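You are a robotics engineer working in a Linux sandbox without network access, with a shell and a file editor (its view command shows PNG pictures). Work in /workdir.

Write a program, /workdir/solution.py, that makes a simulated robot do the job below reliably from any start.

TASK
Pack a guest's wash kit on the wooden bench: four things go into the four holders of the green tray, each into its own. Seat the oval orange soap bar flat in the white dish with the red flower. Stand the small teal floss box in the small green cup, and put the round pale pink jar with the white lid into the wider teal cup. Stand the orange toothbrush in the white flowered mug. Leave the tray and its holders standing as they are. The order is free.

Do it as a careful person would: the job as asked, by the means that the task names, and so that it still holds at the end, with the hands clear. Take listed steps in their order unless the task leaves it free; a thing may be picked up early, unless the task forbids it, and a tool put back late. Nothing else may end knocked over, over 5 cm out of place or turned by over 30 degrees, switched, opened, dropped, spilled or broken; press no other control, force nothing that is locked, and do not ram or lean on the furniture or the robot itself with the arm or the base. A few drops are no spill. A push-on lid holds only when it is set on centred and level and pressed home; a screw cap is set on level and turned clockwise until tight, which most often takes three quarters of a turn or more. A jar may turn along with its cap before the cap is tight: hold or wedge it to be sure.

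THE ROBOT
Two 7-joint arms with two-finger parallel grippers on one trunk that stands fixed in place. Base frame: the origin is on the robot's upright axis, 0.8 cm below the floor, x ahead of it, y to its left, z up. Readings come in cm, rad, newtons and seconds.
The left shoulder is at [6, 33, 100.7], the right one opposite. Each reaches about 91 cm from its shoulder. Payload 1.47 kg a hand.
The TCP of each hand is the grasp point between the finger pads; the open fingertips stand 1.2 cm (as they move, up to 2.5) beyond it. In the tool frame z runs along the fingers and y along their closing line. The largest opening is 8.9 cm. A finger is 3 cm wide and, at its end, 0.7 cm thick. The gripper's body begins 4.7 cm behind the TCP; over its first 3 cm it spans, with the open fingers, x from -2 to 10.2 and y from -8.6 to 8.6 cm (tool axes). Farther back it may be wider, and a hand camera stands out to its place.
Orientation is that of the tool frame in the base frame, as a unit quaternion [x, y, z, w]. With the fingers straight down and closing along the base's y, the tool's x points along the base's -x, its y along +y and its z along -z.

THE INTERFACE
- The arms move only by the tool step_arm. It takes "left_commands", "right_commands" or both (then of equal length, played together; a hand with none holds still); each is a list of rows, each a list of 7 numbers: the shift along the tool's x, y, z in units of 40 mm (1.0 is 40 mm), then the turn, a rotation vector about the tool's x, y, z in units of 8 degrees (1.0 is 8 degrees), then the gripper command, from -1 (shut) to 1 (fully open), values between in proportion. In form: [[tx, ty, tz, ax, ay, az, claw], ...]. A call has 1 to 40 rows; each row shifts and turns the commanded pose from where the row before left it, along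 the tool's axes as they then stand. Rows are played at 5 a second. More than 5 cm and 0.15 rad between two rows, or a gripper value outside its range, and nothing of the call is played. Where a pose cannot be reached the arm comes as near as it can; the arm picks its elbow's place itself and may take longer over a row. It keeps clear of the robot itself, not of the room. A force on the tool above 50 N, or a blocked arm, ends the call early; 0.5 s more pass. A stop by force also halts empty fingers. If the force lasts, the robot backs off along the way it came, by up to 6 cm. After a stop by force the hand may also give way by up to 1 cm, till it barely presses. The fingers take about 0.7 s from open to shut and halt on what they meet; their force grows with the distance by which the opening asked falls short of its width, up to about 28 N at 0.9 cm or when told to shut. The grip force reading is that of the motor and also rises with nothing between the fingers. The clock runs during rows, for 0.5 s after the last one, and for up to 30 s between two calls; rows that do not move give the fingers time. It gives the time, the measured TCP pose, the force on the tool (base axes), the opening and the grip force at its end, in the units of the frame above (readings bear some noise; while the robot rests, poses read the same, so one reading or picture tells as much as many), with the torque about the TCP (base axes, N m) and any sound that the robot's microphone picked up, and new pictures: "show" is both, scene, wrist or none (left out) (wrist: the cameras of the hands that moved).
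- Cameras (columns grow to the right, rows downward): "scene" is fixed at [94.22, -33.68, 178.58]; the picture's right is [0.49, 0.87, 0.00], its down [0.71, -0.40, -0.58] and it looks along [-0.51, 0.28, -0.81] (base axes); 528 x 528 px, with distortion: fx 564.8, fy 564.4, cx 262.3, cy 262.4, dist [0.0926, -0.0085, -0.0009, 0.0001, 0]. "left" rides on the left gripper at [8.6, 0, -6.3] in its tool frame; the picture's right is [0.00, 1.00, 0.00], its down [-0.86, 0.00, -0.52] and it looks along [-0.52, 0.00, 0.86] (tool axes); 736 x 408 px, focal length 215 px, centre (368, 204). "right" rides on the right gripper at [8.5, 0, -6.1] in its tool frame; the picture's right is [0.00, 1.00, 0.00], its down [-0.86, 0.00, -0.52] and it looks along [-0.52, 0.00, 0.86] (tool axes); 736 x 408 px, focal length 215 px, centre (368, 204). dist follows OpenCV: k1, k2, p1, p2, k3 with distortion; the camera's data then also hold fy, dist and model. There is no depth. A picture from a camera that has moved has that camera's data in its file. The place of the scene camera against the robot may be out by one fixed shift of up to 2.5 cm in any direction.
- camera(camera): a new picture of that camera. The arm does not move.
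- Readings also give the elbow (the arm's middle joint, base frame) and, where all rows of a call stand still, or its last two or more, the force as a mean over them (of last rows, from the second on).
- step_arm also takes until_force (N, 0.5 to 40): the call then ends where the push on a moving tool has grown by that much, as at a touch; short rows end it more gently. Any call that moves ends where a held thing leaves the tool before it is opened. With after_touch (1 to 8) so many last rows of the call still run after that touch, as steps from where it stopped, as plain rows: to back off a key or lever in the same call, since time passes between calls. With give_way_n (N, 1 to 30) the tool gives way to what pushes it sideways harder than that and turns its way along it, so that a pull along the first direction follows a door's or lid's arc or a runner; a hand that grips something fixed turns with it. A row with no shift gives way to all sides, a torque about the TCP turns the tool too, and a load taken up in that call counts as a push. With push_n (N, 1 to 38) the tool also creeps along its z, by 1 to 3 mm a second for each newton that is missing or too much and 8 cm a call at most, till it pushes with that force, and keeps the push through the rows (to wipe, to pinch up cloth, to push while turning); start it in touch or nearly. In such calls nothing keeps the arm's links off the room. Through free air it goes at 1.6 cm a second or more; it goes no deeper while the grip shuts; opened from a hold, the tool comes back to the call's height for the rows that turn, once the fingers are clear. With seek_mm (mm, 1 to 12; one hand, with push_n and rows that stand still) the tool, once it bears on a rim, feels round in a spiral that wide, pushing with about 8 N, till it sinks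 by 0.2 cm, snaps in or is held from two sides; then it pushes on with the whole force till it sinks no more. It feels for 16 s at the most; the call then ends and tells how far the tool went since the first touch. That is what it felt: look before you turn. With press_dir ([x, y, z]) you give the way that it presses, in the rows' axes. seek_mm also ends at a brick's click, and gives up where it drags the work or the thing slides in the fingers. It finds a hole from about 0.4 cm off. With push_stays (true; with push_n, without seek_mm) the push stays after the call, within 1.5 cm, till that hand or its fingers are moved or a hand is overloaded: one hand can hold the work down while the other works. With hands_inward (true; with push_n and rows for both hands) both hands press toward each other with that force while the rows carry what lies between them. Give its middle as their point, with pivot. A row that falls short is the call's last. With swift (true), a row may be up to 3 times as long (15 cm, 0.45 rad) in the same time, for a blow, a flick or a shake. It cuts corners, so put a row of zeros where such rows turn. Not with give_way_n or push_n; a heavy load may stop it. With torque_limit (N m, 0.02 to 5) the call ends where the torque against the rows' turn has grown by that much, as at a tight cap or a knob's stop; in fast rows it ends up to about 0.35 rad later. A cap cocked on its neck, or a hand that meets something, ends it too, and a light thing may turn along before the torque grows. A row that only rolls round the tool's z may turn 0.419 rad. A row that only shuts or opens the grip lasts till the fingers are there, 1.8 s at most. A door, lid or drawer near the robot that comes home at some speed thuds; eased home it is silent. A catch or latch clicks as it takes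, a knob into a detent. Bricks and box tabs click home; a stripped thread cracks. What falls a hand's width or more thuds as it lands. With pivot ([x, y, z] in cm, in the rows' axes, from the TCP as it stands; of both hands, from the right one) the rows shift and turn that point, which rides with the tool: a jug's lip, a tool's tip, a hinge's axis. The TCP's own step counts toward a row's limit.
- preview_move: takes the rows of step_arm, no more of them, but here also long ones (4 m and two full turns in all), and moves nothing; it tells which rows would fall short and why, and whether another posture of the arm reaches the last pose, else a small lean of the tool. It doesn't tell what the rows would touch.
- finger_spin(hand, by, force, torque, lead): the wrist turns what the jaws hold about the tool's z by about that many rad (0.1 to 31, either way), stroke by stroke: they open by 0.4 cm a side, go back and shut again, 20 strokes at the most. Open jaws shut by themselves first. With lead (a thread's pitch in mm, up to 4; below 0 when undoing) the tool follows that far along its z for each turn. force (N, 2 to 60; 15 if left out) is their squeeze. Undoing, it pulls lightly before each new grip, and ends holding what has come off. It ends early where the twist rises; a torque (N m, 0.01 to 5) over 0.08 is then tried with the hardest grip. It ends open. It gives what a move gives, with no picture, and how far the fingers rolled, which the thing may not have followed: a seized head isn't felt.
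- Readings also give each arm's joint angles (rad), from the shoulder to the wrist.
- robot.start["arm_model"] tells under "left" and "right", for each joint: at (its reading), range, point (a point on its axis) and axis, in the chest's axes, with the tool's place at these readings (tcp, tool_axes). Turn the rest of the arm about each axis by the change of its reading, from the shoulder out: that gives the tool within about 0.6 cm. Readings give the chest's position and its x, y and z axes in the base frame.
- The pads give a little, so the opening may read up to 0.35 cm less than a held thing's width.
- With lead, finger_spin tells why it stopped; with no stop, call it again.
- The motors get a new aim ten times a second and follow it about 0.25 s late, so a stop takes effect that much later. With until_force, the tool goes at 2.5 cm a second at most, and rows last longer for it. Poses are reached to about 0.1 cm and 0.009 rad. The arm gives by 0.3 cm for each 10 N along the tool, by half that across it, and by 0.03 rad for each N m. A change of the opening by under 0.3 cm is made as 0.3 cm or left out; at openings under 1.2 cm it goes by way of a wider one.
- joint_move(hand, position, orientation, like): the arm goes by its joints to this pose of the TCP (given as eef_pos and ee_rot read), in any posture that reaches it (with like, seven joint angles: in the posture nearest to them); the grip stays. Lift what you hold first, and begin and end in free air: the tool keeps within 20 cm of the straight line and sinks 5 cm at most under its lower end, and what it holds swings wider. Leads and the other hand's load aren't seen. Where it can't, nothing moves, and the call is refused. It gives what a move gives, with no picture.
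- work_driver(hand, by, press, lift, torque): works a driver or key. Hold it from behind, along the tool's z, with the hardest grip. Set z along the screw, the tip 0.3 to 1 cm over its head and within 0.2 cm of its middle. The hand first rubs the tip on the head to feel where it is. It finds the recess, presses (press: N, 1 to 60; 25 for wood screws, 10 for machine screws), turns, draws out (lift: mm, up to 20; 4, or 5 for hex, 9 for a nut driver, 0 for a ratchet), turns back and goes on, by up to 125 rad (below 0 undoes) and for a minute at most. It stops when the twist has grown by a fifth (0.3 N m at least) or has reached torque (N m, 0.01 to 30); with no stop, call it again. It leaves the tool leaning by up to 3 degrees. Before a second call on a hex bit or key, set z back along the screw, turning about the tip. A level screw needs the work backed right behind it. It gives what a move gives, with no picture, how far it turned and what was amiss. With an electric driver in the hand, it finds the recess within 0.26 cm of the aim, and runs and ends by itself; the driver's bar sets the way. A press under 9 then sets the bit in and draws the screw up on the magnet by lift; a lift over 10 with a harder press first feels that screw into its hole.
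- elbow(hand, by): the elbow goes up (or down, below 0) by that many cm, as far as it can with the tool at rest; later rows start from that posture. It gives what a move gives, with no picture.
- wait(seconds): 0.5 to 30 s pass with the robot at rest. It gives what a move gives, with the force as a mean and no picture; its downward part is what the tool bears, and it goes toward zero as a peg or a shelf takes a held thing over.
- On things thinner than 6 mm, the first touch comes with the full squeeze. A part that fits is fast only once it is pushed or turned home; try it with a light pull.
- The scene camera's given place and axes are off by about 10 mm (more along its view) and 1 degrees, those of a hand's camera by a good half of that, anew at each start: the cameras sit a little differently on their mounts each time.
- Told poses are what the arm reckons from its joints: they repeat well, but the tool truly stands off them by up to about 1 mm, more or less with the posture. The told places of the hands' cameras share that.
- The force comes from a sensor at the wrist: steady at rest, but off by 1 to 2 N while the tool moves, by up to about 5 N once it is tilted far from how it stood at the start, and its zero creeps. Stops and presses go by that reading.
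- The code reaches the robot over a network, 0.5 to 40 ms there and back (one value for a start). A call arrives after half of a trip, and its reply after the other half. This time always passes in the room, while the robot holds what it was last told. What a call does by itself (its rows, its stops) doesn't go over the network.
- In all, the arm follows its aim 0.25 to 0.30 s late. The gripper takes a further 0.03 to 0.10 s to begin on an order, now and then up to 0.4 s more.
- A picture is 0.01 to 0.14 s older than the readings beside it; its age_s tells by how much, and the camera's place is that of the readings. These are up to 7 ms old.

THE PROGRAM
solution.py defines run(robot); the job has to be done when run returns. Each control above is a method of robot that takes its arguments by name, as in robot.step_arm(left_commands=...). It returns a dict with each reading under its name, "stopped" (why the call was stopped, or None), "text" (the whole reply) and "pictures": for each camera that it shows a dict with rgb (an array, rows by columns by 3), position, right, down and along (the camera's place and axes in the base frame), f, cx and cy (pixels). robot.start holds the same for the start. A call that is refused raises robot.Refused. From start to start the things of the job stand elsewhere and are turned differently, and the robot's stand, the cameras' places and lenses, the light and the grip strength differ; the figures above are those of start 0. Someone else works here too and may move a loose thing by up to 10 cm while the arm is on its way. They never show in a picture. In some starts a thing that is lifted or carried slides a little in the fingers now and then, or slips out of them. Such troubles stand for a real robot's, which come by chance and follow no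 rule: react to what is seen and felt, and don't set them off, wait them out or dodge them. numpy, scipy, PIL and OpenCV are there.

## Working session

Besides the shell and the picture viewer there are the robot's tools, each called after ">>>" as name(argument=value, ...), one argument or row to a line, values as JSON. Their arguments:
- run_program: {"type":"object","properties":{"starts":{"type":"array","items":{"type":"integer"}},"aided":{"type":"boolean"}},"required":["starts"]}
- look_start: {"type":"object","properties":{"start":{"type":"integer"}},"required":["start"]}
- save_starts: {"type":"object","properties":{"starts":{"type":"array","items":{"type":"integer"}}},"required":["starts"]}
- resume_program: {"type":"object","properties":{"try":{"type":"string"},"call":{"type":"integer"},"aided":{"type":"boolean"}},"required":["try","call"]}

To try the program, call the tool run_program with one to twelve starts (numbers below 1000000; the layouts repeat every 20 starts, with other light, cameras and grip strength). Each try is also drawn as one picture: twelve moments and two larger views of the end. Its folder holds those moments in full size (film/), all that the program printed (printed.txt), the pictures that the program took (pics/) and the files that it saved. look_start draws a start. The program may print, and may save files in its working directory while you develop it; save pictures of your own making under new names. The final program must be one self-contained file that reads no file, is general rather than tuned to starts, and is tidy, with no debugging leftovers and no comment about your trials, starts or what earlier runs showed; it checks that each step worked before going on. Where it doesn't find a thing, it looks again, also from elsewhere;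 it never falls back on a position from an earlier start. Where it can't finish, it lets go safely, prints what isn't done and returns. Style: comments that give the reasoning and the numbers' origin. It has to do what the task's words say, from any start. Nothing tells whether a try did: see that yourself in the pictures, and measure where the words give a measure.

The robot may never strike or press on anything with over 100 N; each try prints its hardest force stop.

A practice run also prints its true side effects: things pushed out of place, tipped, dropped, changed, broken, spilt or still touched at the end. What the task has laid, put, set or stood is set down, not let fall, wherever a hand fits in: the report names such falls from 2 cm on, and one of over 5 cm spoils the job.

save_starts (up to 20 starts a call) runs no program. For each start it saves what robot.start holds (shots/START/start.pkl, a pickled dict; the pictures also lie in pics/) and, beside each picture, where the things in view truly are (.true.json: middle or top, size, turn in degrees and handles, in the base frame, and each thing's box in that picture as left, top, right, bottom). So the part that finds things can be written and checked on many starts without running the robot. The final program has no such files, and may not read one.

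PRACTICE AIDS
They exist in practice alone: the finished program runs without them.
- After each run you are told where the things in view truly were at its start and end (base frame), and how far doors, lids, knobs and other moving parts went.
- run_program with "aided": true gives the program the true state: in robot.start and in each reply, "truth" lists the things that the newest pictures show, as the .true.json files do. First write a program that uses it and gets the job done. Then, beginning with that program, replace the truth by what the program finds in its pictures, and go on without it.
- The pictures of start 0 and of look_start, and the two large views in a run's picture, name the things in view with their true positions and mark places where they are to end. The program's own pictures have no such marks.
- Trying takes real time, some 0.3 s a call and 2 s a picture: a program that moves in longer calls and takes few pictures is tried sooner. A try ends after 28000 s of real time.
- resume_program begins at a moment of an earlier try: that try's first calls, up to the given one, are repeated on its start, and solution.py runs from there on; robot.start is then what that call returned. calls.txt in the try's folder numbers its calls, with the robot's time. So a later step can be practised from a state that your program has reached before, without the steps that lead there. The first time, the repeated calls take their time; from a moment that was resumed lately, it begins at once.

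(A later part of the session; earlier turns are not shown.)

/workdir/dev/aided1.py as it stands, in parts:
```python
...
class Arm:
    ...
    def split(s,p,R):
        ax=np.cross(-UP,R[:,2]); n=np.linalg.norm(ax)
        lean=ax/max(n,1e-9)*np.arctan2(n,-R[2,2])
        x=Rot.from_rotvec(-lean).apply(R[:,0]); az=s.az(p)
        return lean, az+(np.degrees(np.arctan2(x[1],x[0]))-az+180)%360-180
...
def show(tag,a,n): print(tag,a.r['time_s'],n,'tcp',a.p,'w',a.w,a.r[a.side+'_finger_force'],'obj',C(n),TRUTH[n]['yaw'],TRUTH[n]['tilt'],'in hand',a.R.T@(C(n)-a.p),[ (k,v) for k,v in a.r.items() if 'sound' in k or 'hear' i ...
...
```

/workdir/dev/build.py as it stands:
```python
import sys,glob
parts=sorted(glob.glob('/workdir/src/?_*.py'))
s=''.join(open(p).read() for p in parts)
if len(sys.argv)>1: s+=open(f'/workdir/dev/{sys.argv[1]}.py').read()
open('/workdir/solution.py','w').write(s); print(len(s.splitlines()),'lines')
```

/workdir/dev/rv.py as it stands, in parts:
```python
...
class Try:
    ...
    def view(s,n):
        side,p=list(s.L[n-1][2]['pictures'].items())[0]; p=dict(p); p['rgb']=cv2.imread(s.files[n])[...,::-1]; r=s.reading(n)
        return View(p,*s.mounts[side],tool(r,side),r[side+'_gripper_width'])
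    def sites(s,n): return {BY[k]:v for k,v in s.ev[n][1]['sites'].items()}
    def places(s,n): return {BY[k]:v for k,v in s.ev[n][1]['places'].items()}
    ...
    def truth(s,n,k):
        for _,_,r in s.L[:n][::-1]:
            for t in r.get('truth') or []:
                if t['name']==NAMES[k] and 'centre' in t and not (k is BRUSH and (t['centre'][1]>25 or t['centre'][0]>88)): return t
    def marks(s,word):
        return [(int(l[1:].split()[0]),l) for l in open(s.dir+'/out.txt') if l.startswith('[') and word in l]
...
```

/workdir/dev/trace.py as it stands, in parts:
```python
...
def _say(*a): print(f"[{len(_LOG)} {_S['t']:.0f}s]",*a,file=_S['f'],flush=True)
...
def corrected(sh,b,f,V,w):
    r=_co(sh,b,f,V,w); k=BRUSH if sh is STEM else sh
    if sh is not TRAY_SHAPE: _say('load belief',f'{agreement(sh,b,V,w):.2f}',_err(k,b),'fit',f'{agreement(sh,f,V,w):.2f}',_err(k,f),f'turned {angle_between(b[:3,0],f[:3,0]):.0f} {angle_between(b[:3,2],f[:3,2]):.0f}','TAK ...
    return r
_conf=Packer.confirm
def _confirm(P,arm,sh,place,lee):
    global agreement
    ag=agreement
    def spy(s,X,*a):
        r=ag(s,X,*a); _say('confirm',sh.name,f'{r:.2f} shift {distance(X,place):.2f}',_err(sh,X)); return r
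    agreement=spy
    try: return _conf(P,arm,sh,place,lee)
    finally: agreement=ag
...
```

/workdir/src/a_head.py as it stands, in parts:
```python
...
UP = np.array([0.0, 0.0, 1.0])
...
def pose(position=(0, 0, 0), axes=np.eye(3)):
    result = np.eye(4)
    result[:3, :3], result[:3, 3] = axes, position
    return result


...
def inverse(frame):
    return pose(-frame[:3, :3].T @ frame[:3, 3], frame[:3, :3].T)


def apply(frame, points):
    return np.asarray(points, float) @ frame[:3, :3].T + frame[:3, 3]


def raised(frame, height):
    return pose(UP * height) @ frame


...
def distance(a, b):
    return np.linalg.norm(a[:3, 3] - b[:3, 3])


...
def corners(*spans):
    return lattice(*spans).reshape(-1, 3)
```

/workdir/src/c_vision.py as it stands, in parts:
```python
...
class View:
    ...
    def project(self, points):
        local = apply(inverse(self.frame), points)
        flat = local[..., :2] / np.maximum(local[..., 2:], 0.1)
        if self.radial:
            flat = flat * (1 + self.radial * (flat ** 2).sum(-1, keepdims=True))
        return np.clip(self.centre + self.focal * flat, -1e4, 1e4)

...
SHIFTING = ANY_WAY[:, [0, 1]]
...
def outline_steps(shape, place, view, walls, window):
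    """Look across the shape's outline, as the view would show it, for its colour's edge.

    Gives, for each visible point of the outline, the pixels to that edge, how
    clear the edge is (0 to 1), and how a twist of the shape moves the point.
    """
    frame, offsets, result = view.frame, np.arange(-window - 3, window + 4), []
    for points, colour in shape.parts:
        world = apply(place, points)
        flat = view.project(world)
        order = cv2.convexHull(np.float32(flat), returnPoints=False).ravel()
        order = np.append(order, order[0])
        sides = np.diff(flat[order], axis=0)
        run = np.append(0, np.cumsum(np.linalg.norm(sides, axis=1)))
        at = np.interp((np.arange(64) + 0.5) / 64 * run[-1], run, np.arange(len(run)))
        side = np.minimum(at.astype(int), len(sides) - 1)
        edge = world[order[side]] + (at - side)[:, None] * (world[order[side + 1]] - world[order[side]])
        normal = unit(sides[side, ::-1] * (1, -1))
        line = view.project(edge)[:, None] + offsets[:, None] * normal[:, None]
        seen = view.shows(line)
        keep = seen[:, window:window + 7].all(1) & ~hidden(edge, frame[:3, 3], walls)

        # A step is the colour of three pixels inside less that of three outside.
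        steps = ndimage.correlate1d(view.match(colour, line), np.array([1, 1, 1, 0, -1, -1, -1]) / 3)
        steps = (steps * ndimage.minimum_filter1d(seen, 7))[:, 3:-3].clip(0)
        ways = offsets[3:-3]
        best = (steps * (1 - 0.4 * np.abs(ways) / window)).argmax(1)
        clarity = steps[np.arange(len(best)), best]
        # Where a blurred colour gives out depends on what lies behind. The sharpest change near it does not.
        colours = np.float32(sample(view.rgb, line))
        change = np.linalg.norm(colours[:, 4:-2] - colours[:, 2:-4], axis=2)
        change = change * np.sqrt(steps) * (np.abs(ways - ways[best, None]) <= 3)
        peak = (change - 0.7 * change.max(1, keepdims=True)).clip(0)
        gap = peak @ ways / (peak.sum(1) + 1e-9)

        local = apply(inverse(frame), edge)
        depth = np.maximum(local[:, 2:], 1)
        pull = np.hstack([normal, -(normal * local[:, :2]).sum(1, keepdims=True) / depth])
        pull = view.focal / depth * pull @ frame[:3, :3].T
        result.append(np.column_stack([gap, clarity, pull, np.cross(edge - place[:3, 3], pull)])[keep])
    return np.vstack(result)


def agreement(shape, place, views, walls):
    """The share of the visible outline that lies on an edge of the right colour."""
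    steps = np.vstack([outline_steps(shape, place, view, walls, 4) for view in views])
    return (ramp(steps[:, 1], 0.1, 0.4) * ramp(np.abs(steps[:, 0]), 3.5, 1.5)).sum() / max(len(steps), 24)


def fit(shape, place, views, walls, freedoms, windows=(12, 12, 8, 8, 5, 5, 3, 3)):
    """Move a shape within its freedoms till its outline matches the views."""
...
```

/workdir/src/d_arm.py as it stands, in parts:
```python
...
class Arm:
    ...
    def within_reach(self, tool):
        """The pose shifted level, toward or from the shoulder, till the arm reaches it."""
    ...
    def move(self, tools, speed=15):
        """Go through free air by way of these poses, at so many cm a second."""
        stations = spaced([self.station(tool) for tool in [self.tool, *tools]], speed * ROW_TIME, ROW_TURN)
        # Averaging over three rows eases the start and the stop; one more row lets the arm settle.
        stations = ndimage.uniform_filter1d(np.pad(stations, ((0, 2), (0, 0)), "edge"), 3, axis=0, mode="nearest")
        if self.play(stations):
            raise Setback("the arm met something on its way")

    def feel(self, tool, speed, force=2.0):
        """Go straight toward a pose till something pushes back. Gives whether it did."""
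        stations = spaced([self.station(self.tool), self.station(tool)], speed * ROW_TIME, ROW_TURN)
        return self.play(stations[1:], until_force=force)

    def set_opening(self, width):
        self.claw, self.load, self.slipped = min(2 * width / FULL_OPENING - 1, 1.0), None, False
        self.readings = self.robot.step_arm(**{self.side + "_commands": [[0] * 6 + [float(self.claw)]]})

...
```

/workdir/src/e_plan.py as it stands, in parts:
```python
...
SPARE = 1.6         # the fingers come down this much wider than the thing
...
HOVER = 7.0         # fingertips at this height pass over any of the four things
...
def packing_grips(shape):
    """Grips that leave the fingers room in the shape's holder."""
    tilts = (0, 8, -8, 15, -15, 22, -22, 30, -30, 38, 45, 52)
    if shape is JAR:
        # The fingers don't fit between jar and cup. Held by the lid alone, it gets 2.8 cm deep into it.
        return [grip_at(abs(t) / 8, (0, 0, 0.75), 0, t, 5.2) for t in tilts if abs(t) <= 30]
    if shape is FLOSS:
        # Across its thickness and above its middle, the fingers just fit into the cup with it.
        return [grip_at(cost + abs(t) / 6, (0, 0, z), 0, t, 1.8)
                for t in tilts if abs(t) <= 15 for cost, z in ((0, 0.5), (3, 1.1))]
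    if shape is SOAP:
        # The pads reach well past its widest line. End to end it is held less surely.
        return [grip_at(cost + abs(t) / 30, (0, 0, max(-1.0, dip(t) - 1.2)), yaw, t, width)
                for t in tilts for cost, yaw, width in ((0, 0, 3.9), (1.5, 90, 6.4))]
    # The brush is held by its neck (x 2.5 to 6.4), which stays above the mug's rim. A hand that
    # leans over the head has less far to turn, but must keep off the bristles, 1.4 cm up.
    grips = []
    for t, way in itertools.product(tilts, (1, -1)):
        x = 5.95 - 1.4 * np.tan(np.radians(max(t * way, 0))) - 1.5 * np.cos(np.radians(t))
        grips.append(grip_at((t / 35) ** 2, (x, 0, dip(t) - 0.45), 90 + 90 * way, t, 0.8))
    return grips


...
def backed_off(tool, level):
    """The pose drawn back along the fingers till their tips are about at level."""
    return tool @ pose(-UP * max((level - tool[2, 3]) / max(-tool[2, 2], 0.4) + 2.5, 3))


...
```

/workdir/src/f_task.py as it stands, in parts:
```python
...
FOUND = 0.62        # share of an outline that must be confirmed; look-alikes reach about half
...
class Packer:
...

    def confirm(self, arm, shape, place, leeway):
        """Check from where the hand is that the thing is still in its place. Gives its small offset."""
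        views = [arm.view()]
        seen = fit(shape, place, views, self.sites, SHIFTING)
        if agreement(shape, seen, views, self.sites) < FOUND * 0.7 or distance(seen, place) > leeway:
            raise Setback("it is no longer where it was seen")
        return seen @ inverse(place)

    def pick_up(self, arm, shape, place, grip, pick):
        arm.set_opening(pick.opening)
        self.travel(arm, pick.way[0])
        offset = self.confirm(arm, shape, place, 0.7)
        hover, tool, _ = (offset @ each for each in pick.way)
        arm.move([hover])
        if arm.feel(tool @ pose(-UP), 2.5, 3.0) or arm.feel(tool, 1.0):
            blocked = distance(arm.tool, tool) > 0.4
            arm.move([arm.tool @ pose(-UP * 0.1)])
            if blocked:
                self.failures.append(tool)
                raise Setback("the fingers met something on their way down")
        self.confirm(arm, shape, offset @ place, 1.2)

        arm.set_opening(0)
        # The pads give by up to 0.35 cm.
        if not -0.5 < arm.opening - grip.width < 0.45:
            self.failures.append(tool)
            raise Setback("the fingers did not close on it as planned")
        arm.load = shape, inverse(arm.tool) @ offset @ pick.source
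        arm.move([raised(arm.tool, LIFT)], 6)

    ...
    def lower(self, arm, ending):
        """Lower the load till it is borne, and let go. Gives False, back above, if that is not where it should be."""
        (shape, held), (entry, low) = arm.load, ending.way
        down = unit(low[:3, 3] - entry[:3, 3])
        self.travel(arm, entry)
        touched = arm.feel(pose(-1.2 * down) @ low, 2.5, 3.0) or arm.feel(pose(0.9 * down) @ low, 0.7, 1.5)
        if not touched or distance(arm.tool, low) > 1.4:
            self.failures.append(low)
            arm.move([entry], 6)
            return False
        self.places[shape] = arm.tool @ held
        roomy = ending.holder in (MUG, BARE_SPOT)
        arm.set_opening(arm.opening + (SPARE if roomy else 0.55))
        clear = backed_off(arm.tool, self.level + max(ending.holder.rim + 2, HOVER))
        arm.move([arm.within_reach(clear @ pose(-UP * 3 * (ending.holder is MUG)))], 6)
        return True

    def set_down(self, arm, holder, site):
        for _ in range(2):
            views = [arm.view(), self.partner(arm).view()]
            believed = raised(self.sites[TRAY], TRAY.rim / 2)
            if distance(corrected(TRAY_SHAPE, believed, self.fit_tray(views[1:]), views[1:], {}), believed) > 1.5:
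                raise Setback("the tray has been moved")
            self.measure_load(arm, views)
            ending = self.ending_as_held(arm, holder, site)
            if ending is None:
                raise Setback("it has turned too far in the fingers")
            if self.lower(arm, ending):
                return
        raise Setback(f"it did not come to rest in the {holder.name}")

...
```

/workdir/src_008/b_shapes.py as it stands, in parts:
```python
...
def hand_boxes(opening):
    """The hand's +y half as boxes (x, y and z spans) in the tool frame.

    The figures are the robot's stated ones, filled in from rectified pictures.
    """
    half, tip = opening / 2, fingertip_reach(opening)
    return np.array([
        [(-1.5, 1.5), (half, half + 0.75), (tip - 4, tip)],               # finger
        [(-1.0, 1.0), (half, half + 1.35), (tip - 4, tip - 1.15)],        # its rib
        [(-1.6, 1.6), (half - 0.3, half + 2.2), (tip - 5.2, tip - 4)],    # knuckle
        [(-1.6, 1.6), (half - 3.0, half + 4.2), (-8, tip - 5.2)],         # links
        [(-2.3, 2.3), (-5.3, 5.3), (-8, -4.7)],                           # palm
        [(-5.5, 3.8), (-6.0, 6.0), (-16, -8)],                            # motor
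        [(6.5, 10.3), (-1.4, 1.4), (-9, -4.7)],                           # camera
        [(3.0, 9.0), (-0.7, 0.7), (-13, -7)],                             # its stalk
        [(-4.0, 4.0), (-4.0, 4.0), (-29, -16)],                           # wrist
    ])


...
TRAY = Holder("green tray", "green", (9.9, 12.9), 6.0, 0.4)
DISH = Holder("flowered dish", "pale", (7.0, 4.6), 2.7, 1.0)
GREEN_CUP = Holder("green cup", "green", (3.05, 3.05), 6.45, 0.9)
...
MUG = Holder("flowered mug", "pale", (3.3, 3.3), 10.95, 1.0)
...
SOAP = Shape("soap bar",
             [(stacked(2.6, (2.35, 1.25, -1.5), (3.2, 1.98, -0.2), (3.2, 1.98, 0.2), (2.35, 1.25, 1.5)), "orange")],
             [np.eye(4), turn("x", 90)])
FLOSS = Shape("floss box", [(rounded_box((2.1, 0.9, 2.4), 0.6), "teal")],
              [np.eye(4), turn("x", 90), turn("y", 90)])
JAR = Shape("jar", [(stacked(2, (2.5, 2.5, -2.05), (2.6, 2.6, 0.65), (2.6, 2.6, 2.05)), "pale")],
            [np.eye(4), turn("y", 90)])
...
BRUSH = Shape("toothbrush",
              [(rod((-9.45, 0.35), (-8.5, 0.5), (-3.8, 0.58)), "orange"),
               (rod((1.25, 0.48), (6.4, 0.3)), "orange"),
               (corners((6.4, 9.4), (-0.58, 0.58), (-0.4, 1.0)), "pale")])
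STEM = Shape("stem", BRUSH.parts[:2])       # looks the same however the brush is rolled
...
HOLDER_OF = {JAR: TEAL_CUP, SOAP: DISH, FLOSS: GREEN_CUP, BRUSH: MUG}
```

```bash
cd /workdir && python - <<'E'
s=open('src/c_vision.py').read()
s=s.replace('''    Gives, for each visible point of the outline, the pixels to that edge, how
    clear the edge is (0 to 1), and how a twist of the shape moves the point.
''','''    Gives, for each visible point of the outline, the strides to that edge, how
    clear the edge is (0 to 1), and how a twist of the shape moves the point.
    A stride is a pixel, but no less than 0.1 cm, for the shapes are no truer than that.
''')
s=s.replace('''        line = view.project(edge)[:, None] + offsets[:, None] * normal[:, None]
''','''        local = apply(inverse(frame), edge)
        depth = np.maximum(local[:, 2:], 1)
        stride = np.maximum(0.1 * view.focal / depth, 1)
        line = view.project(edge)[:, None] + offsets[:, None] * (stride * normal)[:, None]
''')
s=s.replace('''        local = apply(inverse(frame), edge)
        depth = np.maximum(local[:, 2:], 1)
        pull = np.hstack(''','''        pull = np.hstack(''')
s=s.replace("pull = view.focal / depth * pull @","pull = view.focal / depth / stride * pull @")
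open('src/c_vision.py','w').write(s)
s=open('src/b_shapes.py').read()
s=s.replace('''(corners((6.4, 9.4), (-0.58, 0.58), (-0.4, 1.0)), "pale")])''','''(np.vstack([corners((6.4, 9.4), (-0.58, 0.58), (-0.3, 0.1)), corners((6.6, 9.1), (-0.45, 0.45), [1.05])]), "pale")])''')
s=s.replace("(tip - 4, tip - 1.15)],        # its rib","(tip - 4, tip - 0.9)],         # its rib")
open('src/b_shapes.py','w').write(s)
s=open('src/e_plan.py').read()
s=s.replace("for cost, z in ((0, 0.5), (3, 1.1))]","for cost, z in ((0, 1.0), (3, 1.4))]").replace("Across its thickness and above its middle, the fingers just fit into the cup with it.","Across its thickness and near its top, the fingers just fit into the tapered cup with it.")
open('src/e_plan.py','w').write(s)
E
cd dev; cat > /tmp/t.py <<'E'
import sys; sys.path.insert(0,'/workdir/dev')
from rv import *
np.set_printoptions(precision=2,suppress=True)
for st in (100,101,102,107,108,109):
    T=Try(9,st); o=str(st)
    for sh in HOLDER_OF:
        o+=' | '+sh.name[:4]
        for n,l in T.marks('confirm '+sh.name)[:2]:
            v=[T.view(n)]; X0=T.places(n)[sh]; S=T.sites(n); X=fit(sh,X0,v,S,SHIFTING); o+=f" {agreement(sh,X,v,S):.2f}/{np.linalg.norm(X[:2,3]-T.truth(n,sh)['centre'][:2]):.2f}"
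    print(o)
E
python /tmp/t.py; grep -h "SLID\|^The" ../runs/009_start10[129]/out.txt | head; grep -B3 -A3 "left the tool\|slipped" ../runs/007_start1/out.txt | cut -c1-170; grep -h "load belief" ../runs/009_start10[0129]/out.txt | cut -c1-200
```

```text
100 | jar 0.85/0.24 0.81/0.04 | soap 0.99/0.14 0.72/0.19 | flos 1.00/0.13 1.00/0.17 | toot 0.69/0.08 0.34/0.17
101 | jar 0.89/0.07 0.89/0.04 | soap 0.94/0.07 0.70/0.04 | flos 0.96/0.06 0.94/0.06 | toot 0.97/0.09 0.89/0.20
102 | jar 0.92/0.10 0.98/0.10 | soap 0.99/0.08 0.84/0.09 | flos 0.95/0.06 0.95/0.05 | toot 0.79/0.09 0.70/0.05
107 | jar 0.88/0.04 0.90/0.05 | soap 0.00/6.04 0.97/0.06 | flos 0.96/0.10 0.96/0.06 | toot 0.83/0.02 0.68/0.07
108 | jar 0.85/0.11 0.94/0.12 | soap 0.98/0.12 0.81/0.18 | flos 1.00/0.06 0.97/0.06 | toot 0.55/0.17 0.52/0.06
109 | jar 0.89/0.02 0.95/0.03 | soap 1.00/0.03 0.99/0.07 | flos 1.00/0.08 1.00/0.06 | toot 0.83/0.24 0.69/0.32
[124 241s] search soap bar 0.75 [50.98 10.91 89.08] err [-0.02  0.11 -0.02] dyaw -9 tilt 0
[125 241s] preview: every row is in reach
[125 241s] plan soap bar -> flowered dish left 2.6 w6.4 (12,0,45) (21,0,45) 1.7s
[133 255s] stop: stopped in row 5 (left hand): the held thing left the tool; the commanded pose is now the 
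The soap bar: it slipped from the fingers.
[139 262s] search soap bar 0.81 [50.73 10.73 89.08] err [-0.07  0.03 -0.02] dyaw -8 tilt 0
[140 262s] preview: every row is in reach
[140 262s] plan soap bar -> flowered dish left 9.2 w3.9 (-103,8,46) (-70,8,44) 1.6s
[45 95s] load belief 0.71 [62.94  2.22 97.58] err [ 0.14 -0.18  0.38] dyaw 78 tilt 0 fit 0.75 [62.72  2.35 97.58] err [-0.08 -0.05  0.38] dyaw 78 tilt 0 turned 9 9 
[73 136s] load belief 0.30 [53.25  2.17 95.36] err [ 0.15 -0.03  0.06] dyaw -0 tilt 0 fit 0.35 [53.03  2.2  95.14] err [-0.07 -0.   -0.16] dyaw -0 tilt 0 turned 0 13 
[102 182s] load belief 0.78 [50.9  -9.98 96.77] err [-0.   -0.18  0.07] dyaw -1 tilt 0 fit 0.81 [50.89 -9.99 96.68] err [-0.01 -0.19 -0.02] dyaw -1 tilt 0 turned 0 0 
[45 96s] load belief 0.82 [60.85 11.2  98.02] err [0.05 0.1  0.22] dyaw -87 tilt 0 fit 0.86 [60.71 11.24 97.99] err [-0.09  0.14  0.19] dyaw -87 tilt 0 turned 2 2 
[73 136s] load belief 0.31 [51.16 10.4  96.06] err [ 0.06 -0.    0.06] dyaw 1 tilt 0 fit 0.38 [51.04 10.4  95.88] err [-0.06 -0.   -0.12] dyaw 1 tilt 0 turned 0 8 
[102 183s] load belief 0.77 [49.83 -1.86 97.29] err [-0.07  0.04 -0.01] dyaw 0 tilt 1 fit 0.76 [49.95 -1.74 97.38] err [0.05 0.16 0.08] dyaw 0 tilt 1 turned 2 2 
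[130 226s] load belief 0.84 [ 59.02   0.66 108.57] err [-0.08  0.16 -0.03] dyaw -0 tilt 72 fit 0.88 [ 58.77   1.59 108.81] err [-0.33  1.09  0.21] dyaw -0 tilt 72 turned 8 8 
[45 94s] load belief 0.64 [74.55 12.   97.67] err [0.05 0.   0.27] dyaw 77 tilt 0 fit 0.54 [74.6  12.01 98.58] err [0.1  0.01 1.18] dyaw 77 tilt 0 turned 7 7 
[73 134s] load belief 0.33 [64.78 10.88 95.58] err [-0.02 -0.02  0.08] dyaw -0 tilt 1 fit 0.38 [64.81 10.88 95.44] err [ 0.01 -0.02 -0.06] dyaw -0 tilt 1 turned 0 6 
[102 176s] load belief 0.80 [64.03 -1.77 96.88] err [-0.07 -0.07  0.08] dyaw 1 tilt 0 fit 0.84 [64.13 -1.68 96.86] err [0.03 0.02 0.06] dyaw 1 tilt 0 turned 4 4 
[130 222s] load belief 0.75 [ 76.43  -0.04 108.06] err [ 0.13  0.06 -0.14] dyaw -0 tilt 72 fit 0.76 [ 76.43  -0.04 107.93] err [ 0.13  0.06 -0.27] dyaw -0 tilt 72 turned 0 0 
[45 96s] load belief 0.83 [59.61 10.98 97.95] err [0.11 0.08 0.15] dyaw 73 tilt 0 fit 0.87 [59.49 11.01 97.81] err [-0.01  0.11  0.01] dyaw 73 tilt 0 turned 2 2 
[73 139s] load belief 0.37 [49.97  9.59 95.87] err [ 0.07 -0.11 -0.03] dyaw -0 tilt 1 fit 0.40 [49.88  9.59 95.82] err [-0.02 -0.11 -0.08] dyaw -0 tilt 1 turned 0 7 
[102 185s] load belief 0.78 [49.16 -2.9  97.4 ] err [-0.04 -0.   -0.  ] dyaw 1 tilt 0 fit 0.78 [49.18 -2.88 97.43] err [-0.02  0.02  0.03] dyaw 1 tilt 0 turned 5 5 
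[130 229s] load belief 0.79 [ 61.75  -0.96 108.51] err [ 0.15  0.14 -0.29] dyaw 1 tilt 72 fit 0.78 [ 61.85  -0.9  108.64] err [ 0.25  0.2  -0.16] dyaw 1 tilt 72 turned 1 1 
```

```bash
cd /workdir && python - <<'E'
s=open('src/f_task.py').read()
a=s.index("        self.places[shape] = arm.tool @ held\n        roomy"); b=s.index("    def set_down(")
s=s[:a]+'''        self.let_go(arm, ending.holder)
        return True

    def let_go(self, arm, holder):
        """Open the fingers and draw them back, but first see that the thing stays behind."""
        shape, held = arm.load
        # In the green cup the fingers have 0.6 cm to spare; opened farther, they wedge and lift it.
        opening = arm.opening + {GREEN_CUP: 0.33, DISH: 0.6}.get(holder, SPARE)
        for _ in range(3):
            low, self.places[shape] = arm.tool, arm.tool @ held
            arm.set_opening(opening)
            arm.move([low @ pose(-UP * 1.2)], 3)
            along = arm.tool @ held
            if holder is not GREEN_CUP or corrected(shape, self.places[shape], along, [arm.view()], {}) is not along:
                break
            # Shutting frees the fingers, and higher up the cup is wider.
            arm.feel(low, 1.0)
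            arm.set_opening(0)
            arm.move([raised(low, 0.4)], 3)
        else:
            arm.set_opening(opening)
        clear = backed_off(arm.tool, self.level + max(holder.rim + 2, HOVER))
        arm.move([arm.within_reach(clear @ pose(-UP * 3 * (holder is MUG)))], 6)

'''+s[b:]
s=s.replace('''        (shape, held), (entry, low) = arm.load, ending.way
''','''        entry, low = ending.way
''')
s=s.replace('''        if agreement(shape, seen, views, self.sites) < FOUND * 0.7 or distance(seen, place) > leeway:
''','''        # In the hand's shadow, or with a glint, as little as a third of the outline may show.
        if agreement(shape, seen, views, self.sites) < 0.25 or distance(seen, place) > leeway:
            self.failures.append(tool)
''').replace("def confirm(self, arm, shape, place, leeway):","def confirm(self, arm, shape, place, tool, leeway):").replace("self.confirm(arm, shape, place, 0.7)","self.confirm(arm, shape, place, pick.way[1], 0.7)").replace("self.confirm(arm, shape, offset @ place, 1.2)","self.confirm(arm, shape, offset @ place, tool, 1.0)")
open('src/f_task.py','w').write(s)
s=open('dev/trace.py').read()
s=s.replace("def _confirm(P,arm,sh,place,lee):","def _confirm(P,arm,sh,place,*lee):").replace("_conf(P,arm,sh,place,lee)","_conf(P,arm,sh,place,*lee)")
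s=s.replace("_say('load belief',","_say('load belief' if len(V)>1 else 'stays',")
open('dev/trace.py','w').write(s)
E
cat > dev/sm.py <<'E'
# summary of runs: true outcome from the log, and events
from rv import *
def verdict(T):
    n=len(T.L); o=[]
    if not T.truth(n,TRAY): return '?'
    z0=T.truth(30,TRAY)['centre'][2]-3
    for sh,h in HOLDER_OF.items():
        t,c=T.truth(n,sh),T.truth(n,h); d=np.array(t['centre'])-c['centre']; z=t['centre'][2]-z0; tilt=t['tilt']
        ok={JAR:abs(z-2.8)<.5 and tilt<12,SOAP:abs(z-2.5)<.4 and min(tilt,180-tilt)<10,FLOSS:abs(z-3.35)<.4 and tilt<15,BRUSH:abs(z-10)<.7}[sh] and np.hypot(*d[:2])<2.3 and c['tilt']<3
        if not ok: o.append(f'{sh.name} d {d[:2].round(1)} z {z:.1f} tilt {tilt}')
    return '; '.join(o) or 'OK'
if __name__=='__main__':
    for d in sorted(glob.glob(f'/workdir/runs/{int(sys.argv[1]):03d}_start*')):
        st=d.split('start')[-1]; T=Try(sys.argv[1],st); print('==',st,verdict(T),len(T.L),'calls'); last=None; k=0
        for l in open(d+'/out.txt'):
            if any(w in l for w in ('SLID','The ','TAKEN','stop:','REFUSED','Error','preview:','DROP','lowered False','lowered True bench')) or ('Not ' in l and '[]' not in l):
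                key=l.split(']',1)[-1][:12] if l[0]=='[' else l
                if key!=last and k<int(sys.argv[2] if len(sys.argv)>2 else 10): print('  ',l.rstrip()[:200 if 'TAKEN' in l else 120]); k+=1
                last=key
E
python dev/build.py trace
```

```text
1466 lines
```

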